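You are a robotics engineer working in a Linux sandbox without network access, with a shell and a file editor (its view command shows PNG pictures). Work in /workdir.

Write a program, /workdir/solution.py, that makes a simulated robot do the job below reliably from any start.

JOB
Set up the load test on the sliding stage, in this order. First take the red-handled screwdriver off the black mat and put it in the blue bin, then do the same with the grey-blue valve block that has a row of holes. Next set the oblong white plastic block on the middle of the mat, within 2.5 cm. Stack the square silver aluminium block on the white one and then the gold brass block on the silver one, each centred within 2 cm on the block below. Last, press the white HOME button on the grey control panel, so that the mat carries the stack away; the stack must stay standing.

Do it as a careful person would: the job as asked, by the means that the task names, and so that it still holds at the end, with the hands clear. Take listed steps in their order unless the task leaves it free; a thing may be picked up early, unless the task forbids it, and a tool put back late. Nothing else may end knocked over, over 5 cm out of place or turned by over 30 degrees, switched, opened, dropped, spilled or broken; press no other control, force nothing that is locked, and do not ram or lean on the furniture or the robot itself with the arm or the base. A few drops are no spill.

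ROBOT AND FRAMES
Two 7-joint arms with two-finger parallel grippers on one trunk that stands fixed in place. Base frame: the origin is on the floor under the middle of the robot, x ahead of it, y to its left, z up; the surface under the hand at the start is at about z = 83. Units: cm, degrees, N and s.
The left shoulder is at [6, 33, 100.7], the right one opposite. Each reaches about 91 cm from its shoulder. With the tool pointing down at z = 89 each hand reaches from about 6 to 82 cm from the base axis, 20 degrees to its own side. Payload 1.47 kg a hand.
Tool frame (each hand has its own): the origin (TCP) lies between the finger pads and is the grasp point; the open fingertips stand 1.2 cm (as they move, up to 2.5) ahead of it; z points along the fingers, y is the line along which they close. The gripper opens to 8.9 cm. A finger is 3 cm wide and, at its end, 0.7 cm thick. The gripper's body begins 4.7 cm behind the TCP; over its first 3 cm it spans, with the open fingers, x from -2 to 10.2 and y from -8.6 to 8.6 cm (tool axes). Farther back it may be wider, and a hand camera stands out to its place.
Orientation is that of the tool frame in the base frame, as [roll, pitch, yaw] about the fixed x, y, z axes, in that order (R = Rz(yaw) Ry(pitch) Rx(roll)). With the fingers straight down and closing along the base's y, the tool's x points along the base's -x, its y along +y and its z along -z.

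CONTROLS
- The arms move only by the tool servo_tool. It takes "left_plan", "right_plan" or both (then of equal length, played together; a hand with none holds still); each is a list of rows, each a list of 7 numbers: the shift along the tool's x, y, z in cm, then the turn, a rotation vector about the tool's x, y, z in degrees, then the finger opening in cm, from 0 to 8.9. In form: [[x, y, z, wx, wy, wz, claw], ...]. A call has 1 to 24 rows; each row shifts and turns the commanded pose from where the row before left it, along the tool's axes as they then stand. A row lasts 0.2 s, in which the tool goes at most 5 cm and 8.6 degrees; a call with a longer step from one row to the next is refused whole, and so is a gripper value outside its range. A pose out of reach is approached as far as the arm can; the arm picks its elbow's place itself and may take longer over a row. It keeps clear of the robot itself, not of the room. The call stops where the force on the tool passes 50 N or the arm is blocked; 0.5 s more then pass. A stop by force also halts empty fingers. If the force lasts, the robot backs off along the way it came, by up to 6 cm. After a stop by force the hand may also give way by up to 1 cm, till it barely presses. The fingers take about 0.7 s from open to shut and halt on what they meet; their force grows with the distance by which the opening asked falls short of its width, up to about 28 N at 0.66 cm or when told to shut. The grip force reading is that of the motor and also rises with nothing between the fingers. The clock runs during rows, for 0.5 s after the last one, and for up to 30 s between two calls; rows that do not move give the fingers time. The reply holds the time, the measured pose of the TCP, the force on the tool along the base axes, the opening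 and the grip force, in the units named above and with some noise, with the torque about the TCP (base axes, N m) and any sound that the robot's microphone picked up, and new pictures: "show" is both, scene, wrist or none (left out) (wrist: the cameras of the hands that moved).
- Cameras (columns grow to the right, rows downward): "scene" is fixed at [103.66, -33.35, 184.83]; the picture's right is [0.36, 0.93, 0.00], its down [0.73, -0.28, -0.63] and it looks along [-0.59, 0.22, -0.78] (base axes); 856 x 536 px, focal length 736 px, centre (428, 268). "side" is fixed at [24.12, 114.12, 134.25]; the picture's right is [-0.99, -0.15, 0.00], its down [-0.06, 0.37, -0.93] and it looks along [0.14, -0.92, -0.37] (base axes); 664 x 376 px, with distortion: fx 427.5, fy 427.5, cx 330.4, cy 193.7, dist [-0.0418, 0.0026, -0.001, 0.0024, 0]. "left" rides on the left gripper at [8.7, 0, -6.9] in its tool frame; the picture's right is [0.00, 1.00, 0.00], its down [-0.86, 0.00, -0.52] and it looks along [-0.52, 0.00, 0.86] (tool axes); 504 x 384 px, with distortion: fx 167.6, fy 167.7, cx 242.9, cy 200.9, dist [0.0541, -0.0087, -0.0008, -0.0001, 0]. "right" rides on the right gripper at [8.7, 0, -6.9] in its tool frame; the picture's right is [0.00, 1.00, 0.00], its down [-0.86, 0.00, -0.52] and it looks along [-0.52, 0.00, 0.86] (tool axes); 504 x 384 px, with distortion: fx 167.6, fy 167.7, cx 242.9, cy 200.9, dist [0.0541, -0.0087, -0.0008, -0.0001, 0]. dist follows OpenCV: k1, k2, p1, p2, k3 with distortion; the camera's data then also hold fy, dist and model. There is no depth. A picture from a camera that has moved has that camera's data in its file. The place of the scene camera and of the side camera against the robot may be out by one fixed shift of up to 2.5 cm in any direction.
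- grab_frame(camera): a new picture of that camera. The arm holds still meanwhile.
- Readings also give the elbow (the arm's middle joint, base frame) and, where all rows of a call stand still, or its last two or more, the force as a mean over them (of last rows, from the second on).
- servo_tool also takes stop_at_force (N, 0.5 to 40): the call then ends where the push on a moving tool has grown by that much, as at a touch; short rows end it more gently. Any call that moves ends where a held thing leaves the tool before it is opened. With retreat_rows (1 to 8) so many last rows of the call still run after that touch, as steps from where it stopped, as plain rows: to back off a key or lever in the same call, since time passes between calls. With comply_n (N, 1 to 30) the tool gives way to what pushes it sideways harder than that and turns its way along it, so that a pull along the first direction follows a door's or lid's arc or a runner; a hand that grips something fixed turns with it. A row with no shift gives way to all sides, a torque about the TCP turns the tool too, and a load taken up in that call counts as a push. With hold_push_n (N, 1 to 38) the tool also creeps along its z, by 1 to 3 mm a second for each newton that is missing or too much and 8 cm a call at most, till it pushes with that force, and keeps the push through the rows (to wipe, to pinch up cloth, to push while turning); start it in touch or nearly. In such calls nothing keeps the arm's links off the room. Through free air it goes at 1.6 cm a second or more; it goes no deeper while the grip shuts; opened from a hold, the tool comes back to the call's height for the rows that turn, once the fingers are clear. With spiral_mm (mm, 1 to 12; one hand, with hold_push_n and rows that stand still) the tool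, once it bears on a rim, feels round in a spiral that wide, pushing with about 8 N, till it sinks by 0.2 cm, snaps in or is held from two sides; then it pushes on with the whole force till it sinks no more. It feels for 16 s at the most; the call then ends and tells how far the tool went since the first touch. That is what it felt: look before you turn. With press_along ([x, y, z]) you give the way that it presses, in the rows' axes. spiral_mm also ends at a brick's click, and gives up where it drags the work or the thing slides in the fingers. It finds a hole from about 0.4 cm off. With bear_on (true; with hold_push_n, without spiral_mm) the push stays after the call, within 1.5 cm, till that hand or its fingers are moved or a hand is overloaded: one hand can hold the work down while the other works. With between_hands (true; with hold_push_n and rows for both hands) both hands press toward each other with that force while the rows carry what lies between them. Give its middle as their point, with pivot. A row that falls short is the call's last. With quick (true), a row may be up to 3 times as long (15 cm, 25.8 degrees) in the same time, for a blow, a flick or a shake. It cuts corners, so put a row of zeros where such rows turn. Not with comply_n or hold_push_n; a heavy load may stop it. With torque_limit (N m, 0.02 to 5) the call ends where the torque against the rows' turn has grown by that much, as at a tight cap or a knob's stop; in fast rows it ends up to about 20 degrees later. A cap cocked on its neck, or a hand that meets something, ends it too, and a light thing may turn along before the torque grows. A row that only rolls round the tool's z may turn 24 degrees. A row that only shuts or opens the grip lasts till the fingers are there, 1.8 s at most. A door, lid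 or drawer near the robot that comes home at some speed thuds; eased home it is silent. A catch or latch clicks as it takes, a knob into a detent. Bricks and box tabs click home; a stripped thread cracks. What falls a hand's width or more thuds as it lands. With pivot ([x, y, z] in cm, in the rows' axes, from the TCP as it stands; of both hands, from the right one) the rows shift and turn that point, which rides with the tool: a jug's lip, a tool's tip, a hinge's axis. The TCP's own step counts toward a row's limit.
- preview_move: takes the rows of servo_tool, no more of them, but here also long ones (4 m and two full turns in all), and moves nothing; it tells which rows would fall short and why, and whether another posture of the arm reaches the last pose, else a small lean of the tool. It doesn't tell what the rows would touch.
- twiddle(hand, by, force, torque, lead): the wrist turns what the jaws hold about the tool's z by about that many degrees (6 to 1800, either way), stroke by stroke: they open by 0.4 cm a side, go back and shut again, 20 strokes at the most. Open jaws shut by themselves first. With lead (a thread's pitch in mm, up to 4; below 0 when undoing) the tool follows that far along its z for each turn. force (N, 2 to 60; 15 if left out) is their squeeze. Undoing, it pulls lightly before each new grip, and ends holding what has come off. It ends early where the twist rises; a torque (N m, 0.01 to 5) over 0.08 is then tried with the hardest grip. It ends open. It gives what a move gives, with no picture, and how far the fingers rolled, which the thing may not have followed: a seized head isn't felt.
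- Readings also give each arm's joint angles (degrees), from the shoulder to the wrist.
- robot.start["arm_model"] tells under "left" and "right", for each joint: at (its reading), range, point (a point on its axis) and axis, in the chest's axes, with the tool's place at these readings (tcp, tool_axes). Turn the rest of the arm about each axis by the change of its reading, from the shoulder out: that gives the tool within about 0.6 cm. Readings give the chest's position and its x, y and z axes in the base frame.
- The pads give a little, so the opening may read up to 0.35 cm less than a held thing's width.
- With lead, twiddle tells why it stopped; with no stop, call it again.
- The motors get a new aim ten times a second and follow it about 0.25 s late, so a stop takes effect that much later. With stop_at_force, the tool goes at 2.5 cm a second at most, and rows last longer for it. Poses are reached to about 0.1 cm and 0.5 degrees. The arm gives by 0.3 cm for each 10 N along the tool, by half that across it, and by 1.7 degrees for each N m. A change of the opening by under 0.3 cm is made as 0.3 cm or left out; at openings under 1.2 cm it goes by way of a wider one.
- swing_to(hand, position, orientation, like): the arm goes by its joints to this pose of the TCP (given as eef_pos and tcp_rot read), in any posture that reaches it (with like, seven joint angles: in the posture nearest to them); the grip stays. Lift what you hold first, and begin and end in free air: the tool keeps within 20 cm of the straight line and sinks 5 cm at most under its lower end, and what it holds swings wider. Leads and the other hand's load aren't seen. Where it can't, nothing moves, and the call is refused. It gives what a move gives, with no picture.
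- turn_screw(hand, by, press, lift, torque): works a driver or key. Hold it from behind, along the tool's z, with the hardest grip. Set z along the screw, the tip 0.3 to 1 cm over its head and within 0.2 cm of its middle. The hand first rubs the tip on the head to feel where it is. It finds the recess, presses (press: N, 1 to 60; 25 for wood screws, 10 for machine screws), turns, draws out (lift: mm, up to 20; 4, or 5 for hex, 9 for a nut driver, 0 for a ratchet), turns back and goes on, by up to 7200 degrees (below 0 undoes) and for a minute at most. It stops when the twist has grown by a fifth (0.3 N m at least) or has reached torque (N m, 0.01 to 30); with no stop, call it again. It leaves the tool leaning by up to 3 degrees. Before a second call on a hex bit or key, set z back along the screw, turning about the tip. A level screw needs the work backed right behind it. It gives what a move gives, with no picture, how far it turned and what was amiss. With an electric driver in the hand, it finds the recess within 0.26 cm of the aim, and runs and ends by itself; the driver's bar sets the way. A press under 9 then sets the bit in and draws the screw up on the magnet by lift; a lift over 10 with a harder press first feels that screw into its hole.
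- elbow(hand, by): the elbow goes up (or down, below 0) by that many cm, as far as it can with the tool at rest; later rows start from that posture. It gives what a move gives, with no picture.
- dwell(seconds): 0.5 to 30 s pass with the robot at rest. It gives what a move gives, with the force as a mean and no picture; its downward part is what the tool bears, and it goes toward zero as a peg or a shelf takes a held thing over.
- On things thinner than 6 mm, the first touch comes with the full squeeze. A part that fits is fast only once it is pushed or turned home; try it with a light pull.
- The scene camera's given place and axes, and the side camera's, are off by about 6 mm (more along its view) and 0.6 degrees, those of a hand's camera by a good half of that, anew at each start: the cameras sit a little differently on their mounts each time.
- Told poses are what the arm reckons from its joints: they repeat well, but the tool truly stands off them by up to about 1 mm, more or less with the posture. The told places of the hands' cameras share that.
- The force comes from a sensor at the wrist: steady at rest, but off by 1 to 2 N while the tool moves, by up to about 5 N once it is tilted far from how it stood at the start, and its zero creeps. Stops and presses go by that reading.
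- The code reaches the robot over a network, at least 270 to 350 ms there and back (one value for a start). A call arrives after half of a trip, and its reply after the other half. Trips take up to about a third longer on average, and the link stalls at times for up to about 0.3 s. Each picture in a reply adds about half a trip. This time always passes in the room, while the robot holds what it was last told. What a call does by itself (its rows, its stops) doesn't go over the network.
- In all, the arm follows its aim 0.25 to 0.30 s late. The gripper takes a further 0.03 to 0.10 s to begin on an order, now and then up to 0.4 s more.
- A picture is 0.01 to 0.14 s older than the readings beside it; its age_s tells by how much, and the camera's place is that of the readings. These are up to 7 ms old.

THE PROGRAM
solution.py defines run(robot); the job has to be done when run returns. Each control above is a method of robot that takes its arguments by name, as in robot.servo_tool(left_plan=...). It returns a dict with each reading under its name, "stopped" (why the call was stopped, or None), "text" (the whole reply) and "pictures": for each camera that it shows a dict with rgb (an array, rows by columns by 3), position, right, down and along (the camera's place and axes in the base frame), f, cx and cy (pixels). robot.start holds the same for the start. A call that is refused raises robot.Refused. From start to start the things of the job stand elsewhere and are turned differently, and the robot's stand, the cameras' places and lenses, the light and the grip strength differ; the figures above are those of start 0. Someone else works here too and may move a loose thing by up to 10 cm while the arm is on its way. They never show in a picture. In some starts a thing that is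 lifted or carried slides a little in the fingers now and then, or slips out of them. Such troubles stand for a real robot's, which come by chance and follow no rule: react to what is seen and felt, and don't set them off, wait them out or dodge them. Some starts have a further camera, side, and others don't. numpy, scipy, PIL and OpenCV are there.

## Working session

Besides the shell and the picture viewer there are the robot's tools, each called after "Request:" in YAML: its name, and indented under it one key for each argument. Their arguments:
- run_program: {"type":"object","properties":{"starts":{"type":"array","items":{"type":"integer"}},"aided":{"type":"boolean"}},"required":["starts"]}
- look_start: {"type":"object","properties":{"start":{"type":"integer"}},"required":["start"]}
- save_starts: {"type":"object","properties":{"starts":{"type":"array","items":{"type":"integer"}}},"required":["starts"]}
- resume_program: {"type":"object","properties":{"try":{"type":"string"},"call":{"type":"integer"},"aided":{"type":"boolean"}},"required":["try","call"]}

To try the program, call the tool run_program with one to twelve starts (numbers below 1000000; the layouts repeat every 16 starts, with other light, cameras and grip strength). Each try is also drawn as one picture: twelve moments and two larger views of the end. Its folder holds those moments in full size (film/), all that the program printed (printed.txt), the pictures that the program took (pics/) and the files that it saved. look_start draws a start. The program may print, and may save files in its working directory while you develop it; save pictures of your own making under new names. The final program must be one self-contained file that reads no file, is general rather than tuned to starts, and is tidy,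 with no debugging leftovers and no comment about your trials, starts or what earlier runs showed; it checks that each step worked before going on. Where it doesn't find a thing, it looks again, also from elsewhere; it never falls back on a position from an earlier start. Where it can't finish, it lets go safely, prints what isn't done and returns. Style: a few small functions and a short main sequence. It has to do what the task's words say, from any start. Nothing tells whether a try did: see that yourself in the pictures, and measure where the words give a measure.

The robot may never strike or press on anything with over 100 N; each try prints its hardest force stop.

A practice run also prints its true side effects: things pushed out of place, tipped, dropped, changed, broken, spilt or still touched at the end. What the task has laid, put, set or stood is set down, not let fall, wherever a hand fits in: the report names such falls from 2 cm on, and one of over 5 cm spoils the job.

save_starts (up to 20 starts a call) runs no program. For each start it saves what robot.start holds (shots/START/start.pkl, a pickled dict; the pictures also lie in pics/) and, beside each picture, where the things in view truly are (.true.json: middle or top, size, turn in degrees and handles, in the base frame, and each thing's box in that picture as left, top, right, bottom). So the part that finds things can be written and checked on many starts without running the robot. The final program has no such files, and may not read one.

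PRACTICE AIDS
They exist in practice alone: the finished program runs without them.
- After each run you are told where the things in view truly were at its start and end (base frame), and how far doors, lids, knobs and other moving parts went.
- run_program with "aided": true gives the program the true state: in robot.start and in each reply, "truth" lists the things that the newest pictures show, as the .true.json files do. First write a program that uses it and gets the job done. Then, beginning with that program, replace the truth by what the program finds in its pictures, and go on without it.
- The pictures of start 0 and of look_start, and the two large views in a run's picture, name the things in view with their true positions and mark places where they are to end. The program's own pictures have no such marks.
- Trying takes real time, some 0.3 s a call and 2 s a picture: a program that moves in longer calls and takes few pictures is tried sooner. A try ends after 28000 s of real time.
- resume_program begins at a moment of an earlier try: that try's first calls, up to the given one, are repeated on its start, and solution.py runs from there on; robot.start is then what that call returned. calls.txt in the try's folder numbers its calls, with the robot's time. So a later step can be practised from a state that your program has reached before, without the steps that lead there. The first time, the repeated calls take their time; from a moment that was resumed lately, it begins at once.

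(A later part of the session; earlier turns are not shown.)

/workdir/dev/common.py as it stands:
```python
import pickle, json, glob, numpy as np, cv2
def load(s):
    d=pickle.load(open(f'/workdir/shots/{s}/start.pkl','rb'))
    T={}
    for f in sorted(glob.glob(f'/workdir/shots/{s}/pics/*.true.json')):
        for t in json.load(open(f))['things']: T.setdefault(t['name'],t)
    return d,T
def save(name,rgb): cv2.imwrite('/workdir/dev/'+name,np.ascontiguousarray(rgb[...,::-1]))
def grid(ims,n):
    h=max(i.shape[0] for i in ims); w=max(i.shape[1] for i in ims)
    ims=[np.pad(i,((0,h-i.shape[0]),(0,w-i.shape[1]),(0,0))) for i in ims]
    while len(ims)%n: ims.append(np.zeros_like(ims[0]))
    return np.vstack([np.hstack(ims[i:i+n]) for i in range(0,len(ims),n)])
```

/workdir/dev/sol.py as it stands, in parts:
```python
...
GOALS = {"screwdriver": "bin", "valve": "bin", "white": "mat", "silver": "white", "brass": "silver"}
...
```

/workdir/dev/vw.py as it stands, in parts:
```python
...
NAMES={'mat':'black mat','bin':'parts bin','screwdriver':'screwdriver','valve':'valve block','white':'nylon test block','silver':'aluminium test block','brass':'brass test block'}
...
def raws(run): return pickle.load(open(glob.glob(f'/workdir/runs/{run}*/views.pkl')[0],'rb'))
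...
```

Request:
run_program:
  starts: [1,6]
  aided: true

```text
start 1: the program ran to its end; ended at 509 s after 169 calls; force stops 0; side effects: none; picture: runs/007_start1/film.png
truly, at the start (base frame, cm): screwdriver middle [71.5, 16.2, 92.6], turned -90.0 degrees; parts bin middle [37.4, 50.5, 86.7], turned 105.0 degrees; valve block middle [61.5, 18.2, 93.5], turned -90.0 degrees; nylon test block middle [49.9, 7.3, 85.0], turned 169.0 degrees; black mat top [69.5, 26.2, 91.5], turned -90.0 degrees; aluminium test block middle [29.3, 4.0, 85.0], turned -89.0 degrees; brass test block middle [33.1, 15.5, 84.7], turned -35.0 degrees; home button middle [32.0, -37.0, 89.6], slid to -0.0 (shut 0.0, open 0.4); teach button middle [37.0, -28.0, 89.6], slid to -0.0 (shut 0.0, open 0.4); 8 mm hex key middle [60.5, -6.0, 83.8], turned -88.0 degrees; 7 mm hex key middle [61.0, -6.9, 83.8], turned -88.0 degrees; hex key holder middle [63.4, -9.6, 84.2], turned -88.0 degrees; 4 mm hex key middle [63.9, -6.4, 84.8], turned -88.0 degrees; jog left button middle [32.0, -28.0, 89.6], slid to -0.0 (shut 0.0, open 0.4); 3.5 mm hex key middle [64.2, -7.2, 84.8], turned -88.0 degrees; 6 mm hex key middle [61.7, -8.1, 83.8], turned -88.0 degrees
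truly, at the end (base frame, cm): screwdriver middle [38.1, 51.1, 84.5], turned 44.0 degrees; parts bin middle [37.4, 50.5, 86.7], turned 105.0 degrees; valve block middle [42.5, 50.6, 85.4], turned 52.0 degrees; nylon test block middle [69.4, 26.6, 93.5], turned 90.0 degrees; black mat top [69.5, 26.2, 91.5], turned -90.0 degrees; aluminium test block middle [69.5, 26.7, 97.5], turned 90.0 degrees; brass test block middle [36.0, 18.2, 84.7], turned -17.0 degrees; home button middle [32.0, -37.0, 89.6], slid to -0.0 (shut 0.0, open 0.4); emergency stop middle [33.0, -48.0, 91.1], slid to 0.0 (shut 0.0, open 0.8); cycle button middle [32.0, -41.5, 89.6], slid to -0.0 (shut 0.0, open 0.4); speed selector middle [37.2, -42.2, 90.1], turned to 0.0 degrees (shut 0.0, open 60.0); stage power switch middle [42.2, -48.0, 90.1], turned to 60.0 degrees (shut 0.0, open 60.0); reset button middle [37.0, -37.0, 89.6], slid to -0.0 (shut 0.0, open 0.4); jog right button middle [32.0, -32.5, 89.6], slid to -0.0 (shut 0.0, open 0.4); recall button middle [37.0, -32.5, 89.6], slid to -0.0 (shut 0.0, open 0.4); stage control panel plug middle [41.7, -69.0, 93.0], turned -90.0 degrees
truly, parts that move: home button slides from 0 (shut) to 4 (open) mm: -0 at the start, -0 to -0 on the way, -0 at the end; teach button slides from 0 (shut) to 4 (open) mm: -0 at the start, -0 to -0 on the way, -0 at the end; jog left button slides from 0 (shut) to 4 (open) mm: -0 at the start, -0 to -0 on the way, -0 at the end; recall button slides from 0 (shut) to 4 (open) mm: -0 at the start, -0 to -0 on the way, -0 at the end; reset button slides from 0 (shut) to 4 (open) mm: -0 at the start, -0 to -0 on the way, -0 at the end; jog right button slides from 0 (shut) to 4 (open) mm: -0 at the start, -0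 to -0 on the way, -0 at the end; speed selector turns from 0 (shut) to 60 (open) degrees: 0 at the start, 0 to 0 on the way, 0 at the end; cycle button slides from 0 (shut) to 4 (open) mm: -0 at the start, -0 to -0 on the way, -0 at the end
Looking again: the white slipped out of the fingers
Looking again: the brass slipped out of the fingers
Looking again: the brass slipped out of the fingers

start 6: the program ran to its end; ended at 432 s after 132 calls; force stops 0; side effects: none; picture: runs/007_start6/film.png
truly, at the start (base frame, cm): screwdriver middle [66.5, 16.2, 92.6], turned -90.0 degrees; parts bin middle [41.0, 46.5, 86.7], turned 9.0 degrees; valve block middle [56.5, 18.2, 93.5], turned -90.0 degrees; nylon test block middle [27.9, -5.4, 85.0], turned 59.0 degrees; black mat top [64.5, 26.2, 91.5], turned -90.0 degrees; aluminium test block middle [31.2, 7.4, 85.0], turned -59.0 degrees; brass test block middle [43.8, -4.0, 84.7], turned 156.0 degrees; home button middle [27.0, -37.0, 89.6], slid to -0.0 (shut 0.0, open 0.4); teach button middle [32.0, -28.0, 89.6], slid to -0.0 (shut 0.0, open 0.4); jog left button middle [27.0, -28.0, 89.6], slid to -0.0 (shut 0.0, open 0.4); recall button middle [32.0, -32.5, 89.6], slid to -0.0 (shut 0.0, open 0.4); jog right button middle [27.0, -32.5, 89.6], slid to -0.0 (shut 0.0, open 0.4); reset button middle [32.0, -37.0, 89.6], slid to -0.0 (shut 0.0, open 0.4); 8 mm hex key middle [55.5, -6.0, 83.8], turned -88.0 degrees; hex key holder middle [58.4, -9.6, 84.2], turned -88.0 degrees
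truly, at the end (base frame, cm): screwdriver middle [40.4, 46.7, 84.5], turned 125.0 degrees; parts bin middle [41.0, 46.5, 86.7], turned 9.0 degrees; valve block middle [41.3, 51.4, 85.4], turned 130.0 degrees; nylon test block middle [64.7, 26.3, 93.5], turned 91.0 degrees; black mat top [64.5, 26.2, 91.5], turned -90.0 degrees; aluminium test block middle [31.2, 7.4, 85.0], turned -59.0 degrees; brass test block middle [43.8, -4.0, 84.7], turned 156.0 degrees; home button middle [27.0, -37.0, 89.6], slid to -0.0 (shut 0.0, open 0.4); socket head screw middle [68.2, 31.6, 90.8], turned -90.0 degrees; socket head screw middle [68.2, 20.8, 90.8], turned -90.0 degrees; socket head screw middle [60.8, 31.6, 90.8], turned -90.0 degrees; socket head screw middle [60.8, 20.8, 90.8], turned -90.0 degrees; emergency stop middle [28.0, -48.0, 91.1], slid to 0.0 (shut 0.0, open 0.8); speed selector middle [32.2, -42.2, 90.1], turned to 0.0 degrees (shut 0.0, open 60.0); stage power switch middle [37.2, -48.0, 90.1], turned to 60.0 degrees (shut 0.0, open 60.0); cycle button middle [27.0, -41.5, 89.6], slid to -0.0 (shut 0.0, open 0.4)
truly, parts that move: home button slides from 0 (shut) to 4 (open) mm: -0 at the start, -0 to -0 on the way, -0 at the end; teach button slides from 0 (shut) to 4 (open) mm: -0 at the start, -0 to -0 on the way, -0 at the end; jog left button slides from 0 (shut) to 4 (open) mm: -0 at the start, -0 to -0 on the way, -0 at the end; recall button slides from 0 (shut) to 4 (open) mm: -0 at the start, -0 to -0 on the way, -0 at the end; jog right button slides from 0 (shut) to 4 (open) mm: -0 at the start, -0 to -0 on the way, -0 at the end; reset button slides from 0 (shut) to 4 (open) mm: -0 at the start, -0 to -0 on the way, -0 at the end; speed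 selector turns from 0 (shut) to 60 (open) degrees: 0 at the start, 0 to 0 on the way, 0 at the end; cycle button slides from 0 (shut) to 4 (open) mm: -0 at the start, -0 to -0 on the way, -0 at the end
Looking again: the valve slipped out of the fingers
Looking again: the white slipped out of the fingers
Looking again: the white slipped out of the fingers
```

```bash
cd /workdir/runs; for r in 007_start1 007_start6; do grep -E 'held|stop|take|plan_set|plan_grip' $r/log.txt | cut -c1-170; echo; done
```

```text
[92] plan_grip left screwdriver 0.57 [-0.02 -1.25  2.18] [90.13 -0.08] back [-0.01  4.4   4.45] open 5.5 (1s)
[92] plan_grip left screwdriver 0.61 [ 0.01 -0.88  2.19] [87.99 -0.61] back [0.17 4.93 4.73] open 4.6 (1s)
[98] plan_grip left screwdriver 0.63 [-0.01 -1.36  2.18] [92.59 -0.1 ] back [-0.35  7.67  4.  ] open 5.6 (1s)
[110]     held 6 [3.54 0.05 2.16] tilt 0 z 98.76 True
[110] take screwdriver gap 2.47 F 27.7 (2s)
[114]     held 14 [ 3.6  -0.03  2.21] tilt 2 z 100.1 True
[115]     held 1 [ 3.6  -0.03  2.2 ] tilt 2 z 100.09 True
[115] plan_set_down screwdriver 0.75 rest [ 35.48  48.65  87.71 224.17   0.1 ] low [ 0.83  0.8   5.31  0.   22.43] (3s)
[123]     held 18 [ 3.56 -0.07  2.24] tilt 22 z 101.04 True
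[124]     held 1 [ 3.57 -0.09  2.25] tilt 22 z 101.04 True
[124] check_grip 0.00 held [-1.44  0.    2.14] err [0.23 0.08 2.01] 0 (0s)
[130]     held 18 [3.58 0.06 2.18] tilt 22 z 92.97 True
[135]     held 24 [ 3.58 -0.01  2.19] tilt 1 z 87.31 True
[137]     held 7 [3.57 0.03 2.19] tilt 1 z 86.7 True
[137]   stop: 4 (left hand): the force on the tool changed by as much as w [ 35.51  48.65  86.7  224.1    0.2 ] F [-0.3 -0.4  0.1] gap 2.47
[150] plan_grip left valve 0.09 [-0.   -0.21  1.71] [-90.24  -0.32] back [-0.01 -3.03  6.14] open 5.7 (1s)
[150] plan_grip left valve 0.09 [-0.01 -0.41  1.83] [-91.31   0.21] back [-0.03 -1.21  5.88] open 5.9 (1s)
[163]     held 4 [ 0.22 -0.01  1.87] tilt 0 z 101.17 True
[163] take valve gap 2.81 F 27.7 (1s)
[167]     held 13 [ 0.2  -0.03  1.95] tilt 9 z 100.59 True
[168]     held 1 [ 0.22 -0.06  1.96] tilt 9 z 100.6 True
[168] plan_set_down valve 0.60 rest [42.74 51.04 87.97 52.7   0.1 ] low [ 0.01  0.02  1.36  0.   -2.8 ] (3s)
[178]     held 24 [0.18 0.03 2.39] tilt 3 z 98.07 True
[180]     held 7 [0.23 0.03 2.42] tilt 1 z 97.31 True
[181]     held 1 [0.23 0.01 2.46] tilt 1 z 97.35 True
[181] check_grip 1.20 held [-0.07 -0.    2.83] err [ 0.19  0.22 -0.38] -0 (0s)
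[181] plan_set_down valve 0.34 rest [42.68 50.81 88.3  52.22 -1.22] low [-0.22 -0.28  1.51  0.   -4.96] (3s)
[186]     held 3 [0.18 0.04 2.44] tilt 5 z 97.81 True
[188]     held 1 [0.18 0.02 2.43] tilt 5 z 97.8 True
[188] check_grip 0.05 held [-0.06 -0.    2.87] err [ 0.14  0.14 -0.46] -0 (0s)
[193]     held 18 [0.21 0.07 2.41] tilt 5 z 89.77 True
[196]     held 16 [0.18 0.05 2.45] tilt 0 z 87.85 True
[196]   stop: 12 (left hand): the force on the tool changed by as much as  [42.69 50.75 87.85 52.3  -1.2 ] F [-0.2 -0.4 -2.1] gap 2.81
[208] plan_grip left white 0.31 [-0.32  0.06  1.18] [168.55  -0.64] back [-1.87  0.38  6.77] open 6.5 (2s)
[208] plan_grip left white 0.32 [-0.24  0.04  1.22] [169.81  -0.82] back [-1.14  0.2   5.89] open 6.0 (2s)
[225]     held 5 [ 0.13 -0.05  1.21] tilt 0 z 92.11 True
[225] take white gap 3.99 F 28.1 (2s)
[228]     held 10 [0.12 0.01 1.18] tilt 14 z 104.81 True
[229]     held 1 [ 0.14 -0.02  1.15] tilt 14 z 104.78 True
[229] plan_set_down white 0.75 rest [69.54 26.78 94.67 90.11 -0.9 ] low [0.  0.  1.2 0.  0. ] (0s)
[233]   stop: 11 (left hand): the held thing left the tool; the commanded  [69.32 26.14 99.44 96.9  -2.3 ] F [ 0.1 -0.7 -0.6] gap 0.0
[305] plan_grip left white 0.33 [-0.01  0.02  1.23] [112.74  -2.24] back [ 1.07 -2.55  5.33] open 6.0 (2s)
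[305] plan_grip left white 0.31 [-0.02  0.04  1.26] [112.13  -1.64] back [-2.42  5.94  4.66] open 7.0 (2s)
[321]     held 6 [-0.25  0.04  1.26] tilt 1 z 99.46 True
[321] take white gap 3.99 F 27.6 (2s)
[323]     held 6 [-0.2   0.02  1.25] tilt 8 z 103.47 True
[324]     held 1 [-0.21  0.02  1.31] tilt 7 z 103.43 True
[324] plan_set_down white 0.73 rest [69.51 26.43 94.79 89.85 -2.  ] low [0.   0.   1.21 0.   0.  ] (0s)
[328]     held 9 [-0.2   0.02  1.3 ] tilt 0 z 99.01 True
[329]     held 1 [-0.2   0.01  1.29] tilt 0 z 99.0 True
[329] check_grip 0.26 held [-0.22  0.    1.5 ] err [ 0.    0.02 -0.2 ] 0 (0s)
[332]     held 7 [-0.22 -0.02  1.3 ] tilt 0 z 96.01 True
[334]     held 15 [-0.18 -0.03  1.3 ] tilt 0 z 94.8 True
[334]   stop: 9 (left hand): the force on the tool changed by as much as w [69.46 26.46 94.8  90.11 -1.8 ] F [ 0.  -0.9 -0.1] gap 3.99
[346] plan_grip left silver 0.30 [-0.    0.06  1.11] [91.32 -2.99] back [-0.03  1.21  6.32] open 7.9 (2s)
[346] plan_grip left silver 0.32 [ 0.   -0.18  1.08] [91.46 -2.22] back [ 0.02 -0.75 11.16] open 7.8 (2s)
[363]     held 8 [-0.39  0.02  1.01] tilt 0 z 97.22 True
[363] take silver gap 5.02 F 28.5 (2s)
[366]     held 13 [-0.45  0.03  1.  ] tilt 1 z 103.92 True
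[368]     held 1 [-0.46  0.01  1.02] tilt 1 z 103.94 True
[368] plan_set_down silver 0.82 rest [69.56 26.36 98.5  90.13 -2.  ] low [0.  0.  1.2 0.  0. ] (0s)
[370]     held 7 [-0.45  0.06  0.91] tilt 0 z 102.63 True
[371]     held 1 [-0.36  0.06  0.96] tilt 0 z 102.67 True
[371] check_grip 0.38 held [-0.54 -0.    1.2 ] err [ 0.05  0.17 -0.25] -1 (0s)
[371] plan_set_down silver 0.82 rest [69.5  26.01 98.71 90.08 -1.31] low [0.  0.  1.2 0.  0. ] (0s)
[374]     held 3 [-0.41  0.06  1.4 ] tilt 1 z 102.91 True
[375]     held 1 [-0.41  0.06  1.41] tilt 1 z 102.92 True
[375] check_grip 0.58 held [-0.56 -0.    1.66] err [ 0.07  0.14 -0.25] -0 (0s)
[375] plan_set_down silver 0.82 rest [ 69.5   27.13  99.15 270.11   1.13] low [0.  0.  1.2 0.  0. ] (0s)
[381]     held 24 [-0.44  0.03  1.45] tilt 1 z 103.34 True
[382]     held 3 [-0.48 -0.05  1.47] tilt 1 z 103.46 True
[383]     held 1 [-0.48 -0.04  1.38] tilt 1 z 103.47 True
[383] check_grip 0.15 held [-0.47 -0.    1.74] err [ 0.04 -0.   -0.36] -0 (0s)
[386]     held 8 [-0.4   0.04  1.38] tilt 1 z 100.37 True
[389]     held 15 [-0.43 -0.01  1.41] tilt 1 z 98.9 True
[389]   stop: 10 (left hand): the force on the tool changed by as much as  [ 69.51  27.15  98.9  270.2    1.  ] F [ 0.  -0.4 -1.6] gap 5.02
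[400] plan_grip left brass 0.55 [ 0.13 -0.09  1.52] [145.67   8.56] back [-0.43  0.3   6.56] open 7.1 (2s)
[400] plan_grip left brass 0.57 [ 0.12 -0.09  1.54] [144.39   7.95] back [-1.38  0.99  8.41] open 6.7 (2s)
[418]   stop: 5 (left hand): the held thing left the tool; the commanded p [ 32.04  16.4   92.67 144.47   7.6 ] F [-0.2 -1.  -0.5] gap 0.0
[493] plan_grip left brass 0.56 [0.06 0.09 1.5 ] [54.36 -6.05] back [ 1.23  1.72 10.34] open 7.0 (2s)
[493] plan_grip left brass 0.55 [0.09 0.13 1.48] [54.08 -6.21] back [0.13 0.18 6.14] open 7.1 (2s)
[507]     held 5 [-0.12  0.06  1.48] tilt 1 z 92.28 True
[507] take brass gap 3.99 F 27.7 (2s)
[509]   stop: 4 (left hand): the held thing left the tool; the commanded p [41.68 17.32 97.13 67.49 -4.8 ] F [ 0.2 -1.  -0.9] gap 0.0

[92] plan_grip left screwdriver 0.49 [ 0.02 -1.15  2.18] [91.16 -0.18] back [ 0.   -0.23  6.28] open 5.4 (1s)
[92] plan_grip left screwdriver 0.52 [ 0.02 -1.39  2.17] [91.42  0.29] back [-0.16  6.49 10.31] open 5.5 (1s)
[110]     held 9 [ 3.58 -0.01  2.21] tilt 1 z 105.04 True
[110] take screwdriver gap 2.5 F 27.8 (1s)
[113]     held 6 [3.52 0.01 2.16] tilt 1 z 104.19 True
[115]     held 1 [3.51 0.01 2.24] tilt 0 z 104.17 True
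[115] plan_set_down screwdriver 0.70 rest [ 40.31  42.96  87.57 254.95   0.  ] low [ 0.01  0.04  1.24  0.   -0.29] (3s)
[124]     held 24 [3.45 0.08 2.19] tilt 0 z 97.68 True
[126]     held 4 [3.4  0.   2.17] tilt 1 z 96.84 True
[127]     held 1 [3.42 0.09 2.17] tilt 1 z 96.84 True
[127] check_grip 0.00 held [-1.44 -0.    2.17] err [-0.06 -0.05 -0.04] 1 (0s)
[127] plan_set_down screwdriver 0.60 rest [ 42.37  43.92  87.76 305.46   0.  ] low [-0.18  0.25  1.48  0.    4.35] (3s)
[134]     held 9 [ 3.43 -0.    2.26] tilt 5 z 97.23 True
[135]     held 1 [3.44 0.01 2.25] tilt 5 z 97.22 True
[135] check_grip 0.00 held [-1.44 -0.    2.17] err [ 0.   -0.07  0.48] -0 (0s)
[140]     held 18 [3.46 0.06 2.16] tilt 4 z 89.21 True
[144]     held 16 [3.4  0.   2.17] tilt 0 z 86.68 True
[144]   stop: 13 (left hand): the force on the tool changed by as much as  [ 42.37  43.93  86.68 305.3    0.1 ] F [ 0.   0.1 -0.1] gap 2.5
[156] plan_grip left valve 0.08 [-0.    0.1   1.83] [-89.29  -0.76] back [ 0.01 -0.65  7.29] open 5.8 (1s)
[156] plan_grip left valve 0.10 [-0.    0.27  1.82] [-89.91   0.36] back [-0.    1.57 10.65] open 5.5 (1s)
[171]   stop: 6 (left hand): the held thing left the tool; the commanded p [ 56.54  19.57 102.47 270.1    0.3 ] F [-0.1  0.  -0.2] gap 0.0
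[249] plan_grip left valve 0.08 [0.   0.11 1.83] [89.36  0.21] back [0.02 1.63 6.18] open 5.9 (1s)
[249] plan_grip left valve 0.09 [0.   0.14 1.86] [89.65  0.26] back [0.01 1.05 8.15] open 5.7 (1s)
[264]     held 6 [ 0.15 -0.04  1.82] tilt 0 z 103.52 True
[264] take valve gap 2.81 F 27.9 (1s)
[268]     held 14 [ 0.1  -0.02  2.03] tilt 4 z 103.33 True
[269]     held 1 [ 0.09 -0.02  2.06] tilt 4 z 103.36 True
[269] plan_set_down valve 0.44 rest [ 41.4   51.42  88.   130.93   0.3 ] low [ 0.03 -0.04  1.24  0.   -0.52] (4s)
[276]     held 9 [ 0.08 -0.    2.04] tilt 0 z 97.24 True
[277]     held 1 [ 0.09 -0.02  2.04] tilt 0 z 97.24 True
[277] check_grip 0.89 held [-0.14  0.    2.52] err [-0.16  0.16 -0.48] 0 (0s)
[277] plan_set_down valve 0.36 rest [ 41.27  51.3   88.74 309.81  -1.07] low [-0.02  0.02  1.36  0.    2.54] (3s)
[287]     held 24 [ 0.06 -0.02  2.05] tilt 1 z 98.05 True
[288]     held 2 [0.02 0.02 2.1 ] tilt 1 z 98.1 True
[289]     held 1 [0.03 0.02 2.1 ] tilt 1 z 98.1 True
[289] check_grip 0.16 held [-0.2   0.    2.41] err [ 0.14 -0.19 -0.31] 1 (0s)
[294]     held 18 [0.13 0.04 2.45] tilt 2 z 90.15 True
[298]     held 15 [ 0.07 -0.03  2.36] tilt 1 z 87.86 True
[298]   stop: 11 (left hand): the force on the tool changed by as much as  [ 41.3   51.34  87.86 310.1   -1.  ] F [-0.1 -0.1 -2.1] gap 2.81
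[312] plan_grip left white 0.26 [-0.05 -0.08  1.18] [239.17   0.19] back [-0.88 -1.47  5.84] open 7.0 (2s)
[312] plan_grip left white 0.27 [ 0.12 -0.07  0.86] [150.28  -0.01] back [-1.99  1.14  6.91] open 8.4 (2s)
[328]     held 5 [-0.35  0.    0.89] tilt 1 z 92.79 True
[328] take white gap 6.01 F 28.2 (2s)
[331]   stop: 6 (left hand): the held thing left the tool; the commanded p [ 42.03   2.5   99.28 158.1   -2.4 ] F [-0.5 -0.1  0.2] gap 0.0
[405] plan_grip left white 0.26 [-0.07 -0.17  1.17] [67.14 -0.09] back [-0.12 -0.29  6.61] open 6.6 (2s)
[405] plan_grip left white 0.28 [-0.12  0.05  0.89] [156.84   0.31] back [ 0.29 -0.12  6.96] open 8.9 (2s)
[423]     held 5 [0.04 0.04 0.84] tilt 0 z 92.84 True
[423] take white gap 6.04 F 27.9 (2s)
[427]     held 11 [0.03 0.1  0.85] tilt 20 z 107.89 True
[428]     held 1 [0.04 0.05 0.85] tilt 20 z 107.89 True
[428] plan_set_down white 0.70 rest [ 64.65  26.38  94.33 180.32   0.5 ] low [0.  0.  1.2 0.  0. ] (0s)
[432]   stop: 6 (left hand): the held thing left the tool; the commanded p [ 64.66  26.32  98.51 180.5    0.4 ] F [-0.2 -0.4 -0.3] gap 3.0
```

```bash
cd /workdir/dev; cat > tr.py <<'E'
from vw import *
for run in sys.argv[1:]:
    R=raws(run); last={}
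    print(run)
    for i,r in enumerate(R):
        if r['load']: continue
        for n in list(GOALS)+['bin']:
            t=r['truth'].get(NAMES[n])
            if t and (n not in last or np.linalg.norm(np.subtract(t['centre'],last[n]['centre']))>0.5):
                if n in last: print('  ',i,r['t'],n,t['centre'],'yaw',t['yaw'],'tilt',t.get('tilt'),t['size'],t.get('foot_top_z'))
                last[n]=t
E
python tr.py 006 007_start1 007_start6
```

```text
006
   18 165.7 screwdriver [38.4, 51.5, 97.5] yaw 168.0 tilt 16 [20.0, 2.5, 2.2] [93.9, 101.1]
   32 266.5 screwdriver [36.3, 49.8, 84.5] yaw -18.0 tilt 60 [20.0, 2.5, 2.2] [82.9, 86.1]
   39 332.4 valve [41.4, 52.5, 85.4] yaw 155.0 tilt 0 [7.6, 2.8, 4.0] [83.4, 87.4]
   43 367.4 white [69.1, 26.3, 93.5] yaw 89.0 tilt 0 [6.0, 4.0, 4.0] [91.5, 95.5]
   60 495.7 silver [40.5, 5.9, 85.0] yaw -41.0 tilt 0 [5.0, 5.0, 4.0] [83.0, 87.0]
   72 585.3 silver [39.7, 6.3, 85.0] yaw -39.0 tilt 0 [5.0, 5.0, 4.0] [83.0, 87.0]
   85 684.2 silver [39.2, 5.9, 85.0] yaw -40.0 tilt 0 [5.0, 5.0, 4.0] [83.0, 87.0]
   103 807.5 silver [69.4, 26.5, 97.5] yaw 90.0 tilt 0 [5.0, 5.0, 4.0] [95.5, 99.5]
007_start1
   15 144.7 screwdriver [38.1, 51.1, 84.5] yaw 44.0 tilt 0 [20.0, 2.5, 2.2] [83.4, 85.6]
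   21 203.5 valve [42.5, 50.6, 85.4] yaw 52.0 tilt 0 [7.6, 2.8, 4.0] [83.4, 87.4]
   25 237.1 white [68.7, 24.7, 93.5] yaw 113.0 tilt 0 [6.0, 4.0, 4.0] [91.5, 95.5]
   39 340.9 white [69.4, 26.6, 93.5] yaw 90.0 tilt 0 [6.0, 4.0, 4.0] [91.5, 95.5]
   46 395.9 silver [69.5, 26.7, 97.5] yaw 90.0 tilt 0 [5.0, 5.0, 4.0] [95.5, 99.5]
   49 422.4 brass [32.7, 16.1, 84.7] yaw -36.0 tilt 0 [4.0, 4.0, 3.5] [83.0, 86.5]
007_start6
   15 151.4 screwdriver [40.4, 46.7, 84.5] yaw 125.0 tilt 0 [20.0, 2.5, 2.2] [83.4, 85.6]
   33 304.9 valve [41.3, 51.4, 85.4] yaw 130.0 tilt 0 [7.6, 2.8, 4.0] [83.4, 87.4]
   36 335.3 white [35.6, -1.2, 85.0] yaw 66.0 tilt 0 [6.0, 4.0, 4.0] [83.0, 87.0]
```

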